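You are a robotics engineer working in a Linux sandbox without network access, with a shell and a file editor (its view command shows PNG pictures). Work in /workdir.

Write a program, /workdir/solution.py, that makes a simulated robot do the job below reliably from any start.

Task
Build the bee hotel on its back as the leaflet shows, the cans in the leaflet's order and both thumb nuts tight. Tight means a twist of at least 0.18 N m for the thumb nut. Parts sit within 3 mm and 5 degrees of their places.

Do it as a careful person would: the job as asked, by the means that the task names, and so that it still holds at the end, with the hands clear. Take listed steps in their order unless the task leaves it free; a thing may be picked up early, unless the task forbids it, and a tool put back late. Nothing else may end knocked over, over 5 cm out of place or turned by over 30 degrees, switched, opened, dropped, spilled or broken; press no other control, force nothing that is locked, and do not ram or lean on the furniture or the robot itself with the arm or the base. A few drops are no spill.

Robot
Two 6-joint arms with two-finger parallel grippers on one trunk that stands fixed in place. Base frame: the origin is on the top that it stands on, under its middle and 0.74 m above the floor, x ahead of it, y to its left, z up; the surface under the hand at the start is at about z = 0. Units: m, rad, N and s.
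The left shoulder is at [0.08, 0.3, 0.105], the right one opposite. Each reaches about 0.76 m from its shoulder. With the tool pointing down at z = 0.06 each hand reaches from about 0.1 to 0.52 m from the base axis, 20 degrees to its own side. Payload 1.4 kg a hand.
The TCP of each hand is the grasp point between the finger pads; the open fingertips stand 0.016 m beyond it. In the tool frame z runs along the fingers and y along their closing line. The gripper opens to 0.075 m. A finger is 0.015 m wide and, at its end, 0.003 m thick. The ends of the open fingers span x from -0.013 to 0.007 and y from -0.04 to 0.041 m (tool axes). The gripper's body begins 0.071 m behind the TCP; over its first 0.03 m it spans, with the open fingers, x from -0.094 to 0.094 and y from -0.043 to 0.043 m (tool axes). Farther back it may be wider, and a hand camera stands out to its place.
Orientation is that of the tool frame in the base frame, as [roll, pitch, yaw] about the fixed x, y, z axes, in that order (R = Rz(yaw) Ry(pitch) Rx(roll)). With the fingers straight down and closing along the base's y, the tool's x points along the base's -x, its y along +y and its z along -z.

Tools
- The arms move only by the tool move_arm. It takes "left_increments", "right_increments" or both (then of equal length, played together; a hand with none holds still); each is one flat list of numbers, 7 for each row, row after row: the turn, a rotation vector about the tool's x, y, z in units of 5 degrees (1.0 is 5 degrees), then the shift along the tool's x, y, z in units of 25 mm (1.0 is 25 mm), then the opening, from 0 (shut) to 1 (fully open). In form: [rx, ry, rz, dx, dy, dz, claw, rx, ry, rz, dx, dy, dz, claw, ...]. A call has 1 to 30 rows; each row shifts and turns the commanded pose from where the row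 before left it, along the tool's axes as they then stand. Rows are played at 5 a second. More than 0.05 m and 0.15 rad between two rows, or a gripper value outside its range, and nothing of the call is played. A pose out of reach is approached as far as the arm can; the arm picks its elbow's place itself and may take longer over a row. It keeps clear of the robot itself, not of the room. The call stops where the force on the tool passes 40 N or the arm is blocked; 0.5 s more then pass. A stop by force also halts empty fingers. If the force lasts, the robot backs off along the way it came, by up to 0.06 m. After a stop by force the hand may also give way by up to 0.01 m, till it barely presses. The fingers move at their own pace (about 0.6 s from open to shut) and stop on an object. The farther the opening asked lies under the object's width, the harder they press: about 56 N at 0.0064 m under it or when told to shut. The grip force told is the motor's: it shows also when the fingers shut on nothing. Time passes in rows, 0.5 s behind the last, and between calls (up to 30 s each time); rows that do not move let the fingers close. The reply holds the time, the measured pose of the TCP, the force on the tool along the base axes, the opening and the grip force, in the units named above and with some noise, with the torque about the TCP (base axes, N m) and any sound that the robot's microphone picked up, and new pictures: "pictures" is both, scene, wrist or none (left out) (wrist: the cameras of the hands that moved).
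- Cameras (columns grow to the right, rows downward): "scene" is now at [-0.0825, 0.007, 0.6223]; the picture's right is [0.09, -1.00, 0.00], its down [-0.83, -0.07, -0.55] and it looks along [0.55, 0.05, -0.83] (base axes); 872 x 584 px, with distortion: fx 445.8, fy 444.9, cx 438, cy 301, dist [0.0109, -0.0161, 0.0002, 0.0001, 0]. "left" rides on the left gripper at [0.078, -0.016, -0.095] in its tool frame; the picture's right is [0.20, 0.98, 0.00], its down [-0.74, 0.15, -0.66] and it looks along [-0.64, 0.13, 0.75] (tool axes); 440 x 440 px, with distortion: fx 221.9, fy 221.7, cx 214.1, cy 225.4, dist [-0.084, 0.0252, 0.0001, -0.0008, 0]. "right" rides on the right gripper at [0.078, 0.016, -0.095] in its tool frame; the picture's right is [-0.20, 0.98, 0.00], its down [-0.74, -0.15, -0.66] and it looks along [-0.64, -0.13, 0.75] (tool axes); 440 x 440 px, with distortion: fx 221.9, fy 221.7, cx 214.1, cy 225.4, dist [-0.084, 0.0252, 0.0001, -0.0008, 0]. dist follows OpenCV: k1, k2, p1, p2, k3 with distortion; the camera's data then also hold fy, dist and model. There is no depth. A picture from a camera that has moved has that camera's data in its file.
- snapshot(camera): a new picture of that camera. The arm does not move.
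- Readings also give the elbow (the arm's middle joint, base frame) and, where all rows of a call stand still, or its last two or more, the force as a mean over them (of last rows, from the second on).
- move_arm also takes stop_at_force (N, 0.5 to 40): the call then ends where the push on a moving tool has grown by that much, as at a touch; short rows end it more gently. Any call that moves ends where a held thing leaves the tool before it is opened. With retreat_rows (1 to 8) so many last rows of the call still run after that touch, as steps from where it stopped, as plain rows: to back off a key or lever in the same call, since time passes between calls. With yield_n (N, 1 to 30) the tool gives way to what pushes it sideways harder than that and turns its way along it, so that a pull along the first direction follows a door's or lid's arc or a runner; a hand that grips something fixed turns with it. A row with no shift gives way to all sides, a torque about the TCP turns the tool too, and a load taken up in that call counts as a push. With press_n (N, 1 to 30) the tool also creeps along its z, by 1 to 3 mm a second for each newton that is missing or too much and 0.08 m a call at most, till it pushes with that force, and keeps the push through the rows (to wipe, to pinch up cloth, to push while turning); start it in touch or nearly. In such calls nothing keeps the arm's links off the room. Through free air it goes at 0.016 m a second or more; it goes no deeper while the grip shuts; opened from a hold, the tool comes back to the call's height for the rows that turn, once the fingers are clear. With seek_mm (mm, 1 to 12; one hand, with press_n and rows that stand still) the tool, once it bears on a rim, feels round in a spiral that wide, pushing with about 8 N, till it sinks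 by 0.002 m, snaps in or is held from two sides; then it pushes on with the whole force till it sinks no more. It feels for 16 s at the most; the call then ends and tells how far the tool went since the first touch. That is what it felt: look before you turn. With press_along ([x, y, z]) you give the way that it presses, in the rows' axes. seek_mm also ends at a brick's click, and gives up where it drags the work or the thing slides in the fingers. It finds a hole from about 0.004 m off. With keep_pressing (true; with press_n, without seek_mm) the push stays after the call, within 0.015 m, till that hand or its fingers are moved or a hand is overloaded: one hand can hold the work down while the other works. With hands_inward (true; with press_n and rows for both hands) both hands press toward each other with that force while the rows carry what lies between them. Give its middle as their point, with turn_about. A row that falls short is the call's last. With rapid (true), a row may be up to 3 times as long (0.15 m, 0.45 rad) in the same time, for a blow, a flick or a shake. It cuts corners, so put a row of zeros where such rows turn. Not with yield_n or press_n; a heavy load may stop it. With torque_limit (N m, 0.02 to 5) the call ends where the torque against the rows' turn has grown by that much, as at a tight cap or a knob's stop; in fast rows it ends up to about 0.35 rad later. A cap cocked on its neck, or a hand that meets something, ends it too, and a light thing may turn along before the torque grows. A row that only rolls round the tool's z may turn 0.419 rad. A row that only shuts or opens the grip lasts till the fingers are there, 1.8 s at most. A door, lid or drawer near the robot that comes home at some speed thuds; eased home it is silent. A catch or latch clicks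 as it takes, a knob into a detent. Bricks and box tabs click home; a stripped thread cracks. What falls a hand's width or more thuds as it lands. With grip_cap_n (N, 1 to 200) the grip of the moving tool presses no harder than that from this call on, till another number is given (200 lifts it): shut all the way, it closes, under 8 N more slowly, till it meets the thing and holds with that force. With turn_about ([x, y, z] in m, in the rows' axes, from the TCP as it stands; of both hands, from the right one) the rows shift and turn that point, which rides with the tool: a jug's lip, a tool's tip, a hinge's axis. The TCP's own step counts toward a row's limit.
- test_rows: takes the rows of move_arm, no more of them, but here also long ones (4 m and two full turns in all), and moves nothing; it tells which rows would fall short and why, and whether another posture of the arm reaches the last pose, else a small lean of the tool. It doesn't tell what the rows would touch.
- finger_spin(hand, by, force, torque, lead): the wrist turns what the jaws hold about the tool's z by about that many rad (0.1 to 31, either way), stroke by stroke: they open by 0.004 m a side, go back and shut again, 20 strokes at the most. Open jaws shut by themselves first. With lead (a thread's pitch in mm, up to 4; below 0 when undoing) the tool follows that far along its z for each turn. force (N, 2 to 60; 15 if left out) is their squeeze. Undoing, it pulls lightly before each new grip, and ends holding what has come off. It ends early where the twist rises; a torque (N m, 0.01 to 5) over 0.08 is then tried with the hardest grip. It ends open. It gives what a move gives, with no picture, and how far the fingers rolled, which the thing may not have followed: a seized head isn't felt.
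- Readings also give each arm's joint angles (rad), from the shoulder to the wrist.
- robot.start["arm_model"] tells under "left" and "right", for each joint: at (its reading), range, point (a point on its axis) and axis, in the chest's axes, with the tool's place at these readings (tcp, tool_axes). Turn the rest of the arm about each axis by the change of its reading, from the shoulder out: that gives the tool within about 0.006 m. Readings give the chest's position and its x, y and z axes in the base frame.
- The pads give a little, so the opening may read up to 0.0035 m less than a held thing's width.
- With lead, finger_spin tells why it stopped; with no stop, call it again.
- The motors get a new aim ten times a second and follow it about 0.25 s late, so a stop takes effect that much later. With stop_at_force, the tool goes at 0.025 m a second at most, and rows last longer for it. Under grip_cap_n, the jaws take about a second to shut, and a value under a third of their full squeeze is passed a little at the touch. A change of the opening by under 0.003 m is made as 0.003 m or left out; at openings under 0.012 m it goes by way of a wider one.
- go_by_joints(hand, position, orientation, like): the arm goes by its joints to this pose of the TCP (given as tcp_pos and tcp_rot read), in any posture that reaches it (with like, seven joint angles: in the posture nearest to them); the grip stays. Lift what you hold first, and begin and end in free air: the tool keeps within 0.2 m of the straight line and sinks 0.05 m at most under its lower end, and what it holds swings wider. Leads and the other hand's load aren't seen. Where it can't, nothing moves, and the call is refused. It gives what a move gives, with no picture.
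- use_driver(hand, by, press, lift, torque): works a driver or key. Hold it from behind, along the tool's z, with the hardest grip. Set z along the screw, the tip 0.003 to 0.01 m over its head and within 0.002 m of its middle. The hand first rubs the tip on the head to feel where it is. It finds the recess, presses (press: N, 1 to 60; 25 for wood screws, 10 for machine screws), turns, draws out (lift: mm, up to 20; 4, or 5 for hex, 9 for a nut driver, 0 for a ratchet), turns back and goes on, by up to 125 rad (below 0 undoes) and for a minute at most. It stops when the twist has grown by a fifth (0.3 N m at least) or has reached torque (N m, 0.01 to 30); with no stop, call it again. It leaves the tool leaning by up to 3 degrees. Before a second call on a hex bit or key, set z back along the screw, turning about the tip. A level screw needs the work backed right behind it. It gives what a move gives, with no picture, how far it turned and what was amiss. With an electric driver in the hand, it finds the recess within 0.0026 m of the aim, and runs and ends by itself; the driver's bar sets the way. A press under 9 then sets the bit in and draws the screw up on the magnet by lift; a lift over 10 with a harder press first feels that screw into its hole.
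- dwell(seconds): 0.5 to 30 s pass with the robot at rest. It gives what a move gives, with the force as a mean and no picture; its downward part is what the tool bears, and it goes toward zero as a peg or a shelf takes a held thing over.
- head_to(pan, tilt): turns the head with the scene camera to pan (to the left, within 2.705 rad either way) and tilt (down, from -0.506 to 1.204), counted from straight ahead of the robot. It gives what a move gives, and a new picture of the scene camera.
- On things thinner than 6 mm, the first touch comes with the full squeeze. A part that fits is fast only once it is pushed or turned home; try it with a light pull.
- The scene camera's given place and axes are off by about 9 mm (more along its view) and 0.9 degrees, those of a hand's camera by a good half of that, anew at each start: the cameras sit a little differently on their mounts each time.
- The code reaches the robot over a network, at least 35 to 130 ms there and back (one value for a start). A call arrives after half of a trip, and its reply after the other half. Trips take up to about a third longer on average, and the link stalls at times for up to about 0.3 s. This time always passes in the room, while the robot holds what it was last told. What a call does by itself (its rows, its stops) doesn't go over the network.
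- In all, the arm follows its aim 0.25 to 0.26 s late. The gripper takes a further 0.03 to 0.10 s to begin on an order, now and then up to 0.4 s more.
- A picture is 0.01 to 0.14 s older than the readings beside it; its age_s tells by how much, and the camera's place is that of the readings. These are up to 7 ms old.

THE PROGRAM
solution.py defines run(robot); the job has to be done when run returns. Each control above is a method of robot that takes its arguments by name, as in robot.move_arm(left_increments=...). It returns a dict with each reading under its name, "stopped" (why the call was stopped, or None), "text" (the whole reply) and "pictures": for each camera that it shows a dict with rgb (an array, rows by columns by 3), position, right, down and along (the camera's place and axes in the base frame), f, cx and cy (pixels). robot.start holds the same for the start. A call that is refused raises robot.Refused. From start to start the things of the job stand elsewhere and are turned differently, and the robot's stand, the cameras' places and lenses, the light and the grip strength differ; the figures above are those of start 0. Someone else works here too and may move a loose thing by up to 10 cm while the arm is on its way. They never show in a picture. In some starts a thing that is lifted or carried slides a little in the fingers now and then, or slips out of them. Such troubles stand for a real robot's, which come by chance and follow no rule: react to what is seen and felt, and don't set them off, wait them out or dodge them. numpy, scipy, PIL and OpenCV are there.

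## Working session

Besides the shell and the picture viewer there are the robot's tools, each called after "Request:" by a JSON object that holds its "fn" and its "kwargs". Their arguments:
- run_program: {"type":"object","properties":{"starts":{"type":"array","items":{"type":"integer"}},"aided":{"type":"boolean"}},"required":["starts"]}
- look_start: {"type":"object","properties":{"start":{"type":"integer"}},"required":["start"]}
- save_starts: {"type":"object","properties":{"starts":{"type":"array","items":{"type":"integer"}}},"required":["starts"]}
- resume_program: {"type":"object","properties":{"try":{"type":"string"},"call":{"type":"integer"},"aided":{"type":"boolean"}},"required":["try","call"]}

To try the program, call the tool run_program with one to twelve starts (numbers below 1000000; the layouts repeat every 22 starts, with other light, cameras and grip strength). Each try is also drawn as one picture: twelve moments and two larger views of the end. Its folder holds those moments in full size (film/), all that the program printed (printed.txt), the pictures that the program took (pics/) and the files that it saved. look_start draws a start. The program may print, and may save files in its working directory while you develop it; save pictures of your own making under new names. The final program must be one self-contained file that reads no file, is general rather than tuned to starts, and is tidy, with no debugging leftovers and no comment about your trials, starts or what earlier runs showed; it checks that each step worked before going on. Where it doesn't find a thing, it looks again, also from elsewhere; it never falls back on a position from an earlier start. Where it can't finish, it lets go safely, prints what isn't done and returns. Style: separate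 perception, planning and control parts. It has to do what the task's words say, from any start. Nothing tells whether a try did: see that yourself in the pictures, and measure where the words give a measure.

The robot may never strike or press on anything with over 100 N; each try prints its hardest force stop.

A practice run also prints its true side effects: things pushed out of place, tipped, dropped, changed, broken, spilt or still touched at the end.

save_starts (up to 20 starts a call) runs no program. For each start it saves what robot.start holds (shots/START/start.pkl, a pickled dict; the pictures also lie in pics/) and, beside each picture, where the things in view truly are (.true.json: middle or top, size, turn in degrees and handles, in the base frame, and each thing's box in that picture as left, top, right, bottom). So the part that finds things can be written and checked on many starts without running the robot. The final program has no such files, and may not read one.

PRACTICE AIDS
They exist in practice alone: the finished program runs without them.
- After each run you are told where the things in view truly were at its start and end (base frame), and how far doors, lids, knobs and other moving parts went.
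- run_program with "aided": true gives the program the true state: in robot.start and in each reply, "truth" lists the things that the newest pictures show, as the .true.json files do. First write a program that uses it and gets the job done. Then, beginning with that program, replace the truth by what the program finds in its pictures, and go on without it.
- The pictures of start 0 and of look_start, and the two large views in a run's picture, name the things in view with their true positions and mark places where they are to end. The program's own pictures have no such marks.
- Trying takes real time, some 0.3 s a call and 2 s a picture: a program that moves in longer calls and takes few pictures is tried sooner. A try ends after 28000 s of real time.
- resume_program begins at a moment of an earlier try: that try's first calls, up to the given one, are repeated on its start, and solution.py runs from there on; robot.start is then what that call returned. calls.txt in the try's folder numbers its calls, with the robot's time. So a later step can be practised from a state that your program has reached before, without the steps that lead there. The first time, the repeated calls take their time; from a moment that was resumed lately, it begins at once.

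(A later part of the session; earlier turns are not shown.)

View /workdir/tmp/a.png

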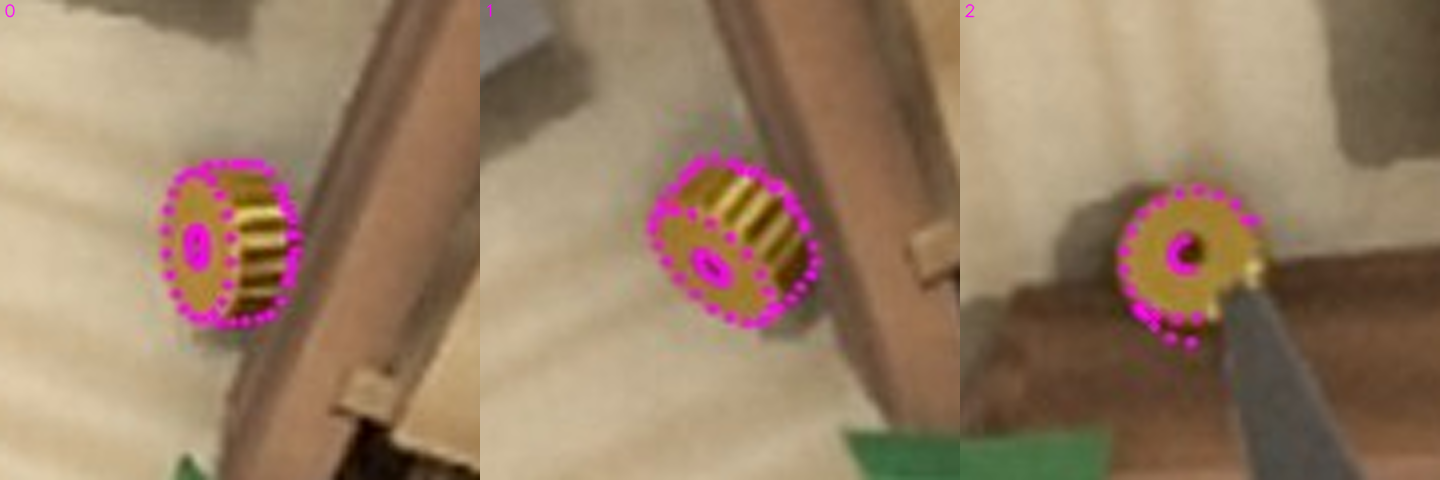

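```bash
cd /workdir && wc -l src/*.py && cat src/h_plan.py
```

```text
   151 src/a_geometry.py
   166 src/b_shape.py
   296 src/b_things.py
    80 src/c_linkage.py
   230 src/d_view.py
   130 src/e_search.py
   179 src/f_world.py
   402 src/g_scene.py
   354 src/h_plan.py
   143 src/i_control.py
   386 src/j_skills.py
   242 src/k_job.py
  2759 total


# ======================================================================================
# Planning: room round the things, grips and routes
# ======================================================================================

class Stuck(Exception):
    """The job cannot go on."""


class Setback(Exception):
    """A step has failed, and has to be planned afresh."""


@functools.lru_cache(maxsize=None)
def gripper_skin(opening):
    """Points on the fingertips, and on the rest of the hand."""
    solids = gripper_solids(opening)
    return skin(solids[:2], 6), np.vstack([skin(solids[2:4], 13), skin(solids[4::2], 18), skin(solids[5:6], 25)])


@functools.lru_cache(maxsize=None)
def thing_skin(kind, whole=False):
    """Points all over a part; of a long one just those near its foot, unless the whole is asked for."""
    points = skin(kind.shape.solids, float(np.clip(np.ptp(kind.shape.corners(), axis=0).max() / 12, 6, 9)))
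    return points[points[:, 2] < 0.3 * kind.height + 6] if kind.period and not whole else points


class Room(Relief):
    """The heights of all that stands on the table, each grown sideways by several margins."""

    MARGINS = np.array([0, 1, 2, 3, 5, 8, 12, 18])

    def __init__(self, world, without=()):
        super().__init__(world.obstacles(without))
        layers = [self.heights]
        for step in np.diff(self.MARGINS):
            layers.append(cv2.dilate(layers[-1], cv2.getStructuringElement(cv2.MORPH_ELLIPSE, (2 * step + 1,) * 2)))
        self.layers = np.stack(layers, -1).reshape(-1, len(layers))

    def around(self, poses, points, upward=1.0):
        """For each pose, the margin that its points keep; upward scales the margin from below. -1 if they touch."""
        points = apply_each(poses, points).astype(np.float32)
        cells = self.cells(points)
        heights = self.layers[cells[..., 0] * self.SIZE[1] + cells[..., 1]]
        kept = ((points[..., 2:] - heights).min(-2) >= upward * self.MARGINS).sum(-1)
        return np.r_[-1, self.MARGINS][kept]

    def headroom(self, kind, pose, margin):
        """How far a part has to rise from a pose until it has this margin all round."""
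        rises = np.arange(0, 130, 2.0)
        poses = np.array([shifted(pose, (rise + 1) * UP) for rise in rises])
        return rises[np.argmax(self.around(poses, thing_skin(kind), 0.0) >= margin)]

    def for_hand(self, poses, opening, upward=1.0):
        tips, body = gripper_skin(round(opening))
        return self.around(poses, tips, upward), self.around(poses, body)


def hand_pose(place, heading, pitch):
    """The fingers point down, leaning by pitch towards the heading, which the camera faces too."""
    return pose_of(turn([0, 0, heading]) @ turn([0, -pitch, 0]) @ np.diag([-1.0, 1, -1]), place)


def grip_on(kind, hold, pitch):
    """The tool in a thing's axes, with the fingertips as deep as its kind takes."""
    x, y, heading = hold
    pinch = 5.0 if kind.depth < 13 else 7.0
    height = kind.height - kind.depth + pinch * math.cos(pitch) + 7.5 * abs(math.sin(pitch))
    return hand_pose((x, y, height), heading, pitch) @ pose_of(None, (pinch - FINGERTIP) * UP)


def approach_opening(kind):
    return min(FULL_OPENING, kind.width + 12)


def pads_on(kind):
    """Where the fingers meet a part, in the tool's axes."""
    return np.array([(0, -kind.width / 2, 10), (0, kind.width / 2, 10)])


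def release_opening(width):
    return width + 5.5


@dataclass(eq=False)
class Seat:
    """Where a part belongs, and how far it goes down from the rim to get there. No owner means the table."""
    owner: Thing
    local: np.ndarray
    depth: float = 0.0
    part: Thing = None
    tries: int = 0          # how often its part has been put right, or screwed on
    turns: float = 0.0      # how far a nut has been screwed on
    tight: bool = False

    def pose(self):
        return self.owner.pose() @ self.local if self.owner else self.local

    def offset(self):
        """How far its part stands off sideways."""
        return np.linalg.norm(self.part.local[:2, 3] - self.local[:2, 3])


@dataclass(eq=False)
class Move:
    hand: str
    grip: np.ndarray    # the tool in the part's axes
    cost: float
    part: Thing = None
    seat: Seat = None


class Planner:
    PITCHES = np.array([-48, -42, -36, -24, -12, 0, 6, 12, 18, 24, 30, 35, 42, 48, 58]) * DEG
    SPARE = 0.025       # the least distance of a joint from its limits
    FAIR = 6.0          # a move that costs more is worth a change of grip

    def __init__(self, world):
        self.world, self.failed, self.dice = world, [], np.random.default_rng(0)
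        self.wrists = {hand: [(link, skin([solid], 25)) for link, solid in world.links[hand][-2:]] for hand in HANDS}

    def costs(self, room, hand, poses, opening, rise):
        """What it costs to work with the tool at each pose and to leave it straight up; infinite where it cannot."""
        tool, costs = self.world.tools[hand], np.full(poses.shape[:-2], np.inf)
        levels, spare = tool.joints_for(np.stack([poses, level_pose(0, 0, rise) @ poses]))
        joints, spare = levels[0], spare.min(0)
        reached = spare > self.SPARE
        if reached.any():
            tips, body = room.for_hand(poses[reached], opening, 0.0)
            crowding = np.interp(tips, (0, 1, 3, 5), (12, 5, 1, 0)) + np.interp(body, (3, 8, 12, 18), (8, 2, 0.5, 0))
            costs[reached] = np.where((tips < 0) | (body < 3), np.inf, crowding) + np.interp(
                spare[reached], (self.SPARE, 0.06, 0.12), (3, 0.7, 0)) + 0.15 * joints[reached, 5] ** 2
            gaps = np.minimum(*(self.elbow_room(hand, level[reached], opening) for level in levels))
            gaps = np.where(self.wrist_room(room, hand, joints[reached]) < 8, -np.inf, gaps)
            costs[reached] += np.where(gaps < -2, np.inf, np.interp(gaps, (-2, 6, 15, 25), (10, 4, 1.2, 0)))
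        return costs

    def wrist_room(self, room, hand, joints):
        """For each posture, the margin that forearm and wrist keep from the things."""
        tool = self.world.tools[hand]
        frames = tool.root.pose() @ tool.linkage.frames(joints)
        return np.min([room.around(frames[:, link], points) for link, points in self.wrists[hand]], 0)

    def elbow_room(self, hand, joints, opening):
        """For each posture, how far gripper and wrist stay from where the robot would stop them to spare its own body."""
        own, other = (self.world.tools[arm].linkage for arm in (hand, other_hand(hand)))
        tools, pivots = own.forward(joints), own.hinges(joints)[0]
        points = guard_points(hand, opening) @ tools[:, :3, :3].transpose(0, 2, 1) + tools[:, None, :3, 3]
        zones = [*BODY_ZONES, (pivots[:, None, 1], pivots[:, None, 2], 63),
                 (*other.hinges(self.parked(other_hand(hand)))[0][1:3], 88)]
        gaps = [distance_to_segment(points, start, end).min(1) - radius for start, end, radius in zones]
        gaps += [distance_to_segment(pivots[:, 3:], start, end).min(1) - radius - 45 for start, end, radius in BODY_ZONES]
        return np.min(gaps, 0)

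    def grips(self, kind):
        """All grips, by hold and pitch, and then by the turns that leave the part the same."""
        grips = np.array([grip_on(kind, hold, pitch) for hold in kind.holds for pitch in self.PITCHES])
        return kind.turns() @ grips[:, None]

    def pick_costs(self, room, kind, pose, sunk=0.0):
        """For each hand, the cost of each grip."""
        poses = pose @ self.grips(kind)
        slant = (poses[..., 2, 1] / 0.2) ** 2
        return {hand: self.costs(room, hand, poses, approach_opening(kind), max(sunk + 8, 22)) + slant for hand in HANDS}

    def righting_costs(self, room, kind):
        """For each hand and grip, what it costs to set a fallen part down here and there, turned towards standing."""
        stops = np.array([shifted(stop.pose(), 1.5 * UP) for stop in self.table_seats(room, kind.righted)[:30]])
        grips = inverse(kind.quarter) @ self.grips(kind)[:, :1]
        poses, fit = (stops[:, None] @ kind.righted.turns()).reshape(-1, 4, 4) @ grips, grips[:, 0, 2, 2] < -0.5
        costs = {hand: np.full(poses.shape[:2], np.inf) for hand in HANDS}
        for hand in HANDS:
            costs[hand][fit] = self.costs(room, hand, poses[fit], release_opening(kind.width), 20)
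        return costs

    def place_costs(self, room, kind, seat):
        if kind.righted and seat.owner:
            return self.righting_costs(room, kind)
        rise = room.headroom(kind, seat.pose(), 4) + 6
        poses = shifted(seat.pose(), 1.5 * UP) @ self.grips(kind)
        return {hand: self.with_twist(kind, self.costs(room, hand, poses, release_opening(kind.width), rise)) for hand in HANDS}

    @staticmethod
    def with_twist(kind, costs):
        """The costs by turn, for a part that has to be turned on clockwise from there."""
        return np.max([np.roll(costs, steps, -1) for steps in range(round(kind.twist / TURN_STEP) + 1)], 0)

    def distrust(self, part, hand):
        """An extra cost for the grips that are like one that has failed on this part."""
        grips, costs = self.grips(part.kind), 0.0
        for move in self.failed:
            if move.part is part and move.hand == hand:
                cosines = ((grips[..., :3, :3] * move.grip[:3, :3]).sum((-1, -2)) - 1) / 2
                costs = costs + 0.5 + 4 * np.exp(8 * (cosines - 1))
        return costs

    def best_move(self, kind, picks, places):
        """The hand and the grip that suit both ends of a move best."""
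        leaning = np.tile((self.PITCHES / (20 * DEG)) ** 2, len(kind.holds))
        totals = np.array([picks[hand] + (places[hand].min(1) + leaning)[:, None] for hand in HANDS])
        hand, *grip = np.unravel_index(totals.argmin(), totals.shape)
        return Move(HANDS[hand], self.grips(kind)[tuple(grip)], totals.min())

    def table_seats(self, room, kind):
        """Free places between the arms, where a part can change hands."""
        yaws = np.arange(0, kind.period - 0.1, 30 * DEG) if kind.period else [0.0]
        poses = level_poses([(*place, yaw) for place in grid(110, 410, -220, 260, 20).reshape(-1, 2) for yaw in yaws])
        kept = room.around(level_pose(0, 0, 1) @ poses, thing_skin(kind), 0.0)
        free = self.dice.permutation(np.flatnonzero(kept >= 18))
        return [Seat(None, poses[index]) for index in free[:120]]

    def onward(self, room, kind, stop, places):
        """The cost of taking a part from a stop on the table to its seat."""
        return self.best_move(kind, self.pick_costs(room, kind, stop.pose()), places).cost

    def next_move(self, parts, seats):
        """Shares the parts out among the seats, and gives the next move: straight there, or by way of the table."""
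        kind, room, cleared = parts[0].kind, Room(self.world), Room(self.world, parts)
        picks = [{hand: costs + self.distrust(part, hand) for hand, costs in
                  self.pick_costs(room, kind, part.pose(), cleared.headroom(kind, part.pose(), 1)).items()} for part in parts]
        places = [self.place_costs(cleared if len(parts) == 1 else room, kind, seat) for seat in seats]
        moves = [[self.best_move(kind, pick, place) for place in places] for pick in picks]
        costs = np.array([[min(move.cost, 30) for move in row] for row in moves])
        pairs = sorted(zip(*linear_sum_assignment(costs ** 2)), key=lambda pair: (costs[pair] > self.FAIR, -costs[pair]))
        for i, j in pairs:
            best = replace(moves[i][j], part=parts[i], seat=seats[j])
            if best.cost > self.FAIR:
                for stop in self.table_seats(Room(self.world, [parts[i]]), kind):
                    first = self.best_move(kind, picks[i], self.pick_costs(room, kind, stop.pose()))
                    if first.cost + 3 < best.cost:
                        cost = first.cost + 3 + self.onward(room, kind, stop, places[j])
                        best = replace(first, cost=cost, part=parts[i], seat=stop) if cost < best.cost else best
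            if best.cost < np.inf:
                return best
        raise Setback(f"no hand can bring the {kind.name} to its place")

    def stop_for(self, hand, seat):
        """A place on the table for the held part, from which it can go on to its seat."""
        room, kind = Room(self.world), self.world.tools[hand].held.kind
        places, stops = self.place_costs(room, kind, seat), self.table_seats(room, kind)
        costs = [self.turn_at(room, hand, stop)[1] + min(self.onward(room, kind, stop, places), 50) for stop in stops]
        if min(costs, default=np.inf) == np.inf:
            raise Stuck(f"there is no place to put the {kind.name} down")
        return stops[np.argmin(costs)]

    def turn_at(self, room, hand, seat):
        """The turn of the held part in its seat that suits the hand best."""
        tool = self.world.tools[hand]
        kind, turns = tool.held.kind, tool.held.kind.turns()
        poses = shifted(seat.pose(), 4 * UP) @ turns @ inverse(tool.held.local)
        rise = room.headroom(kind, seat.pose(), 4) + 1
        costs = self.with_twist(kind, self.costs(room, hand, poses, release_opening(tool.gap) - 2, rise))
        return turns[costs.argmin()], costs.min()

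    def sweep(self, nut, widest):
        """The best way to turn a nut: a hand, its grip, and the headings at which a stroke begins and ends."""
        room, best, least = Room(self.world, [nut]), None, np.inf
        poses = level_pose(*nut.pose()[:2, 3], WALL + ROOF_THICKNESS) @ self.grips(NUT)
        for hand in HANDS:
            costs = self.costs(room, hand, poses, approach_opening(NUT), THREAD + 18)
            for steps in range(2, 1 + round(widest / TURN_STEP)):
                totals = (np.max([np.roll(costs, step, -1) for step in range(steps + 1)], 0)
                          + (self.PITCHES[:, None] / (20 * DEG)) ** 2 + 24 / steps)
                pitch, first = np.unravel_index(totals.argmin(), totals.shape)
                if totals.min() < least:
                    grip = grip_on(NUT, NUT.holds[0], self.PITCHES[pitch])
                    best, least = (hand, grip, first * TURN_STEP, (first - steps) * TURN_STEP), totals.min()
        if best is None:
            raise Stuck("no hand can turn the thumb nut")
        return best

    def reachable(self, hand, pose, pivot):
        """Joints for a pose, leaned outwards about a point of the tool as little as the arm needs; None if that fails."""
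        tool, point = self.world.tools[hand], apply(pose, pivot)
        axis = np.cross(unit((pose[:3, 3] - tool.linkage.base) * (1, 1, 0)), UP)
        leaned = np.tile(pose, (31, 1, 1))
        leaned[:, :3, :3] = Rotation.from_rotvec(np.outer(np.arange(31) * 1.5 * DEG, axis)).as_matrix() @ pose[:3, :3]
        leaned[:, :3, 3] = point - leaned[:, :3, :3] @ pivot
        joints, spare = tool.joints_for(leaned)
        return joints[np.argmax(spare > 0.02)] if (spare > 0.02).any() else None

    def lowest_point(self, hand):
        """The middle of the held part's foot, or of the fingertips, in the tool's axes."""
        part = self.world.tools[hand].held
        return part.local[:3, 3] if part else FINGERTIP * UP

    @staticmethod
    def leg_length(start, end):
        return np.abs((end - start) * (420, 350, 300, 200, 150, 90)).max(-1)

    def leg_toll(self, room, hand, start, end, leaving):
        """For coming close to things on a straight move of the joints; infinite if it touches, other than on leaving."""
        tool, part = self.world.tools[hand], self.world.tools[hand].held
        postures = np.linspace(start, end, 2 + int(self.leg_length(start, end) / 6))[1:]
        poses = tool.pose_at(postures)
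        kept = np.min([*room.for_hand(poses, tool.opening), self.wrist_room(room, hand, postures)], 0)
        if part:
            kept = np.minimum(kept, room.around(poses @ part.local, thing_skin(part.kind, part.has_fallen)))
        if (kept[3 if leaving else 0:] < 0).any():
            return np.inf
        kept = np.minimum(kept, self.elbow_room(hand, postures, tool.opening) + 3)
        return np.interp(kept, (-1, 0, 3, 8, 12, 18), (3000, 500, 120, 30, 8, 0)).sum()

    def detours(self, hand, joints):
        """Postures above a given one: with the hand turned the same way, and with the fingers straight down."""
        tool, pivot = self.world.tools[hand], self.lowest_point(hand)
        pose, base = tool.pose_at(joints), tool.linkage.base
        inward = unit((base - pose[:3, 3]) * (1, 1, 0))
        room_inward = max(0.0, (base - pose[:3, 3]) @ inward - 230)
        poses = [shifted(pose, up * UP + min(back, room_inward) * inward)
                 for up, back in ((25, 0), (50, 0), (80, 0), (115, 0), (50, 50), (90, 70), (130, 140))]
        poses += [hand_pose(base + height * UP - reach * inward, yaw_of(pose) + math.pi, 0)
                  for reach, height in ((260, 190), (340, 190), (280, 250))]
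        return [via for via in (self.reachable(hand, each, pivot) for each in poses) if via is not None]

    def route(self, room, hand, goal):
        """Joint postures that lead from where the arm is to the goal, round and over the things."""
        start = self.world.tools[hand].joints()
        postures = np.array([start, goal, *self.detours(hand, start), *self.detours(hand, goal)])
        costs, checked = self.leg_length(postures[:, None], postures) + 20, set()
        while True:
            totals, previous = dijkstra(costs, indices=0, return_predecessors=True)
            if totals[1] == np.inf:
                raise Setback(f"the {hand} hand has no free way there")
            stops = [1]
            while stops[0]:
                stops.insert(0, previous[stops[0]])
            legs = set(zip(stops, stops[1:])) - checked
            if not legs:
                note("route", hand, totals[1], len(stops) - 1, len(checked))  #dev
                return list(postures[stops[1:]])
            for first, last in legs:
                costs[first, last] += self.leg_toll(room, hand, postures[first], postures[last], first == 0)
            checked |= legs

    def parked(self, hand):
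        """A posture that is out of the other arm's way and out of the scene camera's view."""
        linkage, heading = self.world.tools[hand].linkage, (65 if hand == "left" else -65) * DEG
        place = linkage.base + (230 * math.cos(heading), 230 * math.sin(heading), 175)
        return linkage.solve(hand_pose(place, heading, 0))[0]

    def viewpoint(self, room, hand, point, roll=0.0, distance=130.0):
        """Joints from which the hand's camera sees a point beyond the fingertips, with the wrist rolled; None if none."""
        tool = self.world.tools[hand]
        heading = math.atan2(*(point - tool.linkage.base)[1::-1])
        options = list(itertools.product((0, 12, 24, 36, -15, -30), (-60, -25, 10, -110), (1.0, 1.3, 0.8), (0, -0.4, 0.4)))
        poses = np.array([pose_of(turn([0, 0, heading]) @ turn([0, -lean * DEG, 0]), point)
                          @ hand_pose((0, 0, 0), roll + extra, 0) @ pose_of(None, (-ahead, 0, -distance * scale))
                          for lean, ahead, scale, extra in options])
        joints, spare = tool.joints_for(poses)
        kept = np.min([*room.for_hand(level_pose(0, 0, -15) @ poses, tool.opening), self.elbow_room(hand, joints, tool.opening)], 0)
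        good = (spare > 0.04) & (kept >= 18)
        return joints[good.argmax()] if good.any() else None
```

```bash
cd /workdir && cat src/j_skills.py
```

```text
# ======================================================================================
# Control: looking, picking, placing and screwing
# ======================================================================================

class Hands:
    """The skills from which the job is put together."""

    def __init__(self, robot):
        self.world = World(robot.start)
        note("world", self.world)  #dev
        self.link = Link(robot, self.world)
        self.planner = Planner(self.world)
        self.arms = {hand: Arm(self.link, hand, robot.start) for hand in HANDS}
        self.dice = np.random.default_rng(0)

    def holder(self):
        return next((hand for hand in HANDS if self.world.tools[hand].held), None)

    def check(self, hand, reply):
        """Raises a setback if the held part has gone, or the hand has met something."""
        tool = self.world.tools[hand]
        if (part := tool.held) and tool.opening < 0.7 * tool.gap - 1:
            self.world.lose(part)
            raise Setback(f"the {part.kind.name} has slipped out")
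        if reply["stopped"]:
            raise Setback(f"the {hand} hand was stopped: {reply['stopped']}")

    def go(self, hand, goal):
        arm, start = self.arms[hand], self.world.tools[hand].joints()
        self.check(hand, arm.travel(self.planner.route(Room(self.world), hand, goal)))
        if np.abs(arm.tool.joints() - goal).max() > 0.15:
            self.check(hand, arm.travel(self.planner.route(Room(self.world), hand, start)))
            raise Setback(f"the {hand} arm does not get there that way")

    def park(self, hand):
        goal = self.planner.parked(hand)
        if np.abs(goal - self.world.tools[hand].joints()).max() > 0.1:
            self.go(hand, goal)

    def rise(self, hand, height):
        """Lifts the hand straight up, leaning it only where the arm is too short."""
        arm, pivot = self.arms[hand], self.planner.lowest_point(hand)
        start = arm.tool.pose()
        steps = np.linspace(0, height, 2 + int(height / 10))[1:]
        path = [self.planner.reachable(hand, shifted(start, step * UP), pivot) for step in steps]
        arm.touching = False
        return arm.follow([joints for joints in path if joints is not None] or [arm.tool.joints()])

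    def approach(self, hand, pose, opening=None):
        self.park(other_hand(hand))
        goal = self.planner.reachable(hand, pose, self.planner.lowest_point(hand))
        if goal is None:
            raise Setback(f"the {hand} hand cannot get there")
        if opening is not None and abs(opening - self.arms[hand].opening) > 1:
            self.arms[hand].set_fingers(opening)
        self.go(hand, goal)

    def visit(self, hand, point, roll=0.0):
        """Brings a hand's camera over a place; gives whether that hand has got there."""
        goal = self.planner.viewpoint(Room(self.world), hand, np.asarray(point, float), roll)
        if goal is None:
            return False
        try:
            self.park(other_hand(hand))
            self.go(hand, goal)
        except Setback as setback:
            print(f"Leaving out a view: {setback}.")
            return False
        return True

    def look(self, camera, things):
        """Takes a picture. Gives, for each of the things, whether it is where it is believed."""
        seen = self.world.see_all(self.link.picture(camera), things)
        return [seen[thing] for thing in things]

    def glance(self):
        """Checks the table with the head camera, and finds what has been moved."""
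        view = self.link.picture("scene")
        for thing, seen in self.world.see_all(view).items():
            if seen is False and thing.kind is not LEAFLET:
                self.world.find_again(view, thing, 130)

    def look_for(self, hand, thing):
        """Searches round the place where a thing has been, with the hand's camera and then with the head's."""
        if not any(self.world.find_again(self.link.picture(camera), thing, 130) for camera in (hand, "scene")):
            self.park(hand)
            if not self.world.find_again(self.link.picture("scene"), thing, 200) and thing.kind.width and thing in self.world.things:
                self.world.lose(thing)
        raise Setback(f"the {thing.kind.name} has moved")

    def straddle(self, hand, part, grip):
        """Brings the open fingers down on both sides of a part."""
        arm, kind = self.arms[hand], part.kind
        tips, opening = pads_on(kind), approach_opening(kind)

        def above(height):
            pose = part.pose() @ grip
            return shifted(pose, height * unit(UP - pose[2, 1] * pose[:3, 1]))

        def look():
            seen = self.look(hand, part.lineage())
            note("pick", kind.name, hand, seen, part.pose(), "pitch", (math.pi - lean_of(grip)) / DEG)  #dev
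            if not any(seen):
                self.look_for(hand, part.lineage()[0])

        self.approach(hand, above(kind.depth + 25), opening)
        look()
        if self.planner.costs(Room(self.world), hand, above(2.5)[None], opening - 2, 8)[0] == np.inf:
            raise Setback(f"there is no room round the {kind.name}")
        arm.settle(above(kind.depth + 6), tips, 0.15 * (opening - kind.width))
        look()
        self.check(hand, arm.line(above(4)))
        arm.settle(above(0), tips, 1.2, 3)
        if arm.miss(above(0), tips)[1] > 0.35 * kind.depth:
            raise Setback(f"the fingers do not get down beside the {kind.name}")

    def pinch(self, hand, part, force=FULL_GRIP):
        arm, kind = self.arms[hand], part.kind
        arm.set_fingers(0, grip_cap_n=force)
        width = arm.tool.opening
        note("width", width)  #dev
        if not -4 < width - kind.width < 2:
            arm.set_fingers(approach_opening(kind))
            if width < 0.3 * kind.width:
                self.world.lose(part)
            raise Setback(f"the fingers have missed the {kind.name}")

    def pick(self, hand, part, grip):
        self.straddle(hand, part, grip)
        self.pinch(hand, part)
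        sunk, lineage = Room(self.world, [part]).headroom(part.kind, part.pose(), 1), part.lineage()
        self.world.grasp(hand, part)
        self.check(hand, self.rise(hand, sunk + 14))
        seen = self.look(hand, lineage)
        note("held", seen, inverse(part.local))  #dev

    def lay_down(self, hand):
        """Lowers the held part straight down till something bears it, and lets go."""
        arm = self.arms[hand]
        for _ in range(int(arm.tool.pose()[2, 3] / 5)):
            if not arm.touching:
                arm.nudge(shifted(arm.tool.pose(), -5 * UP), free=False)
        arm.set_fingers(release_opening(arm.tool.gap))
        self.world.release(hand, None)
        self.rise(hand, 50)


class Placing:
    """Brings the part that a hand holds into a seat."""

    def __init__(self, hands, hand, seat):
        self.hands, self.world, self.hand, self.seat = hands, hands.world, hand, seat
        self.arm = hands.arms[hand]
        self.part, room = self.arm.tool.held, Room(self.world)
        self.kind = self.part.kind
        self.twist = hands.planner.turn_at(room, hand, seat)[0]
        self.clear = max(room.headroom(self.kind, seat.pose(), 6), seat.depth)
        self.anchors = seat.owner.lineage() if seat.owner else []
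        self.offset = np.eye(4)

    def above(self, height, yaw=0.0):
        """The tool's pose that holds the part so high over its seat."""
        return self.seat.pose() @ self.offset @ level_pose(0, 0, height, yaw) @ self.twist @ inverse(self.part.local)

    def heights(self):
        """Of the corners of the part's foot, over its seat."""
        return apply(inverse(self.seat.pose()) @ self.part.pose(), self.kind.foot)[:, 2]

    def aim(self, height, tolerance, tries=3):
        return self.arm.settle(self.above(height), apply(self.part.local, self.kind.foot), tolerance, tries)

    def step_to(self, height, yaw=0.0):
        self.hands.check(self.hand, self.arm.nudge(self.above(height, yaw), free=False))

    def look(self):
        self.world.belief.loosen(self.part.span, 0.004 * self.part.leeway())
        *seen, _ = self.hands.look(self.hand, [*self.anchors, self.part])
        if False in seen and True not in seen:
            self.hands.rise(self.hand, max(5, self.clear + 15 - self.heights().min()))
            self.hands.look_for(self.hand, self.anchors[0])

    def arrive(self):
        note("place", self.kind.name, self.seat.pose(), "clear", self.clear)  #dev
        self.hands.approach(self.hand, self.above(self.clear + 16))
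        self.look()
        if self.hands.planner.turn_at(Room(self.world), self.hand, self.seat)[1] == np.inf:
            raise Setback(f"the {self.kind.name} does not go in with this grip")
        self.aim(self.clear + 10, 1.5, 4)
        if self.clear > self.seat.depth + 4 and not self.arm.touching:
            self.look()
            self.hands.check(self.hand, self.arm.line(self.above(self.seat.depth + 10)))

    def line_up(self):
        """Holds the part just over the rim."""
        for _ in range(2):
            self.look()
            if self.aim(self.seat.depth + 3.5, 0.3 + 0.35 * self.kind.lead_in):
                break

    def lower(self):
        """Goes down in steps for as long as the part slides in; gives whether it has got home."""
        rim = aim = self.seat.depth
        for step in (4.5, 5.5, 10, 11, 11, 11, 5, 5):
            height = self.heights().max()
            inside = height < rim - 4
            if not rim or height < 3.5 or height - aim > (10 if inside else 6.5) or (self.arm.touching and not inside):
                break
            aim = max(aim - step, min(0, aim - 3))
            self.step_to(aim)
            if self.kind.period and step < 5:
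                self.look()
            note("  enter", self.arm.miss(self.above(0), apply(self.part.local, self.kind.foot))[0], self.heights().max() - aim)  #dev
        return self.heights().max() < 6

    def back_out(self):
        """Lifts the part off whatever stopped it, and learns from the height at which that was."""
        heights, rim = self.heights(), self.seat.depth
        note("  blocked", heights.min() - rim, heights.max() - rim)  #dev
        if self.seat.owner and self.arm.touching and 1 < heights.min() - rim < 9:
            self.world.touch(self.part, self.seat.owner, self.kind.foot[heights.argmin()], self.seat.local[2, 3] + rim)
        self.hands.check(self.hand, self.hands.rise(self.hand, max(4, rim + 8 - self.heights().min())))
        self.world.belief.loosen(self.part.span, 0.1 * self.part.leeway())
        self.hands.look("scene", [self.part])

    def insert(self):
        for attempt in range(7):
            scatter = self.hands.dice.normal(size=3) * self.kind.lead_in * min(0.25 * attempt, 0.8)
            self.offset = level_pose(*scatter[:2], 0, scatter[2] / 100)
            self.line_up()
            if self.lower():
                return
            self.back_out()
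        raise Setback(f"the {self.kind.name} does not go in")

    def set_down(self):
        """Goes on down till the seat bears the part."""
        if self.kind.roomy and self.seat.owner:
            self.look()
            self.aim(1.5, 0.6)
        for push in (2, 4.5, 7):
            if not self.arm.touching:
                self.step_to(-push)
        note("  down", self.heights().min(), self.heights().max())  #dev

    def let_go(self):
        self.arm.nudge(shifted(self.arm.tool.pose(), 0.3 * UP), free=False)
        self.arm.set_fingers(release_opening(self.arm.tool.gap))
        self.world.release(self.hand, self.seat.owner)
        if not self.seat.owner:
            self.world.settle(self.part)
        self.hands.check(self.hand, self.hands.rise(self.hand, self.kind.depth + 18))

    def sits_right(self):
        seen = self.hands.look(self.hand, [*self.anchors, self.part])
        note("placed", seen, twist_between(self.seat.pose() @ self.twist, self.part.pose()) / np.r_[DEG, DEG, DEG, 1, 1, 1])  #dev
        offsets = apply(self.part.pose(), self.kind.foot) - apply(self.seat.pose() @ self.twist, self.kind.foot)
        return seen[-1] is not False and np.abs(offsets).max() < 5.0

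    def verify(self):
        """Looks at the part in its seat; if that leaves a doubt, again from two other sides."""
        for roll in (None, 0.9, -0.9):
            if roll:
                self.world.belief.loosen(self.part.span, self.part.leeway())
                self.hands.visit(self.hand, self.part.top(), roll)
            if self.sits_right() or not self.seat.owner:
                break
        else:
            raise Setback(f"the {self.kind.name} does not sit right")
        if self.seat.owner:
            self.world.settle(self.part, self.seat.local @ self.twist)
            self.seat.part, self.part.fitted = self.part, True

    def run(self):
        self.arrive()
        self.insert()
        self.set_down()
        self.let_go()
        self.verify()


class Threading(Placing):
    """Sets a nut on its stud and turns it till the thread has caught."""

    def lower(self):
        for aim in (0, -2.5, -4.5):
            if not self.arm.touching:
                self.step_to(aim)
        height, twist = self.heights().max(), self.kind.twist
        note("  nut on", height, self.arm.miss(self.above(0), apply(self.part.local, self.kind.foot))[0])  #dev
        if not -3 < height < THREAD_MOUTH + 1.5:
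            return False
        turning = np.array([self.above(height - 3, -twist * share) for share in np.linspace(0.2, 1, 5)])
        self.hands.check(self.hand, self.arm.follow(self.arm.tool.joints_for(turning)[0]))
        height = self.heights().max()
        self.step_to(height + 6.5, -twist)
        note("  nut pull", height, self.heights().max() - height)  #dev
        if self.heights().max() > height + 2.5:
            return False
        self.twist = level_pose(0, 0, 0, -twist) @ self.twist
        return True

    def set_down(self):
        self.step_to(self.heights().max() - 1)


class Screwing:
    """Runs a nut that has caught its thread down the stud, stroke by stroke, and tightens it."""

    LIGHT_GRIP = 11         # N; the fingers slip before they can overtighten
    AIMED_TORQUE = 0.45     # N m as read, well beyond what the wrist's friction and the reading's scatter add
    LEAST_TORQUE = 0.33     # N m as read, enough where the hardest grip slips

    def __init__(self, hands, seat, widest):
        self.hands, self.world, self.seat, self.nut = hands, hands.world, seat, seat.part
        self.hand, self.grip, self.first, self.last = hands.planner.sweep(self.nut, widest)
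        self.arm, self.heading = hands.arms[self.hand], self.first
        note("nut sweep", self.hand, (math.pi - lean_of(self.grip)) / DEG, (self.first - self.last) / DEG)  #dev

    def pose(self, heading):
        return level_pose(*self.nut.pose()[:3, 3], heading) @ self.grip

    def height(self):
        """Of the nut over the roof."""
        return self.nut.local[2, 3] - ROOF_THICKNESS

    def look(self):
        return self.hands.look(self.hand, self.nut.lineage())

    def swing(self, heading):
        """Turns the hand about the stud; gives the twist that the wrist feels then."""
        headings = np.linspace(self.heading, heading, 2 + int(abs(heading - self.heading) / 0.13))[1:]
        reply = self.arm.follow(self.arm.tool.joints_for(np.array([self.pose(each) for each in headings]))[0])
        self.hands.check(self.hand, reply)
        self.heading, fingers = heading, self.arm.tool.pose()[:3, 2]
        return np.dot(reply[f"{self.hand}_torque"], fingers) / fingers[2]

    def take_hold(self, force):
        """Goes back to where a stroke begins, and grips the nut there."""
        if self.heading != self.first:
            self.arm.set_fingers(approach_opening(NUT) - 2)
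            self.look()
            self.swing(self.first)
            if not any(self.look()):
                raise Setback("the thumb nut is not where it was")
            self.arm.settle(self.pose(self.first), pads_on(NUT), 1.0, 2)
        self.hands.pinch(self.hand, self.nut, force)

    def run_down(self):
        turns = max((THREAD + 0.6) / THREAD_PITCH - self.seat.turns, (self.height() - 1.5) / THREAD_PITCH)
        stroke = (self.first - self.last) / (2 * math.pi)
        for _ in range(math.ceil(turns / stroke)):
            self.take_hold(self.LIGHT_GRIP)
            torque = self.swing(self.last)
            self.seat.turns += stroke
            self.world.sink(self.nut, min(THREAD_PITCH * stroke, max(self.height(), 0)))
            note("  nut stroke", self.height(), torque)  #dev

    def tighten(self):
        """Turns on in small steps with the hardest grip; gives whether the twist has risen far enough."""
        torques = [0.0]
        for _ in range(math.ceil(3 * math.pi / (self.first - self.last))):
            self.take_hold(FULL_GRIP)
            while self.heading > self.last:
                torques.append(self.swing(max(self.last, self.heading - (2.5 if torques[-1] > 0.17 else 8) * DEG)))
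                note("  nut torque", torques[-1])  #dev
                if torques[-1] > self.AIMED_TORQUE or sum(torque > self.LEAST_TORQUE for torque in torques) > 7:
                    return True
        return False

    def run(self):
        hands = self.hands
        try:
            hands.straddle(self.hand, self.nut, inverse(self.nut.pose()) @ self.pose(self.first))
            self.run_down()
            tight = self.tighten()
        finally:
            self.arm.set_fingers(approach_opening(NUT) - 2, grip_cap_n=FULL_GRIP)
        hands.check(self.hand, hands.rise(self.hand, 30))
        self.world.belief.loosen(self.nut.span, spread(0.01, (0.01, 0.01, 1.5)))
        self.look()
        note("nut done", tight, self.height())  #dev
        if not tight or self.height() > 3.0:
            raise Setback("the thumb nut is not tight on the roof")
        self.seat.tight = True
```

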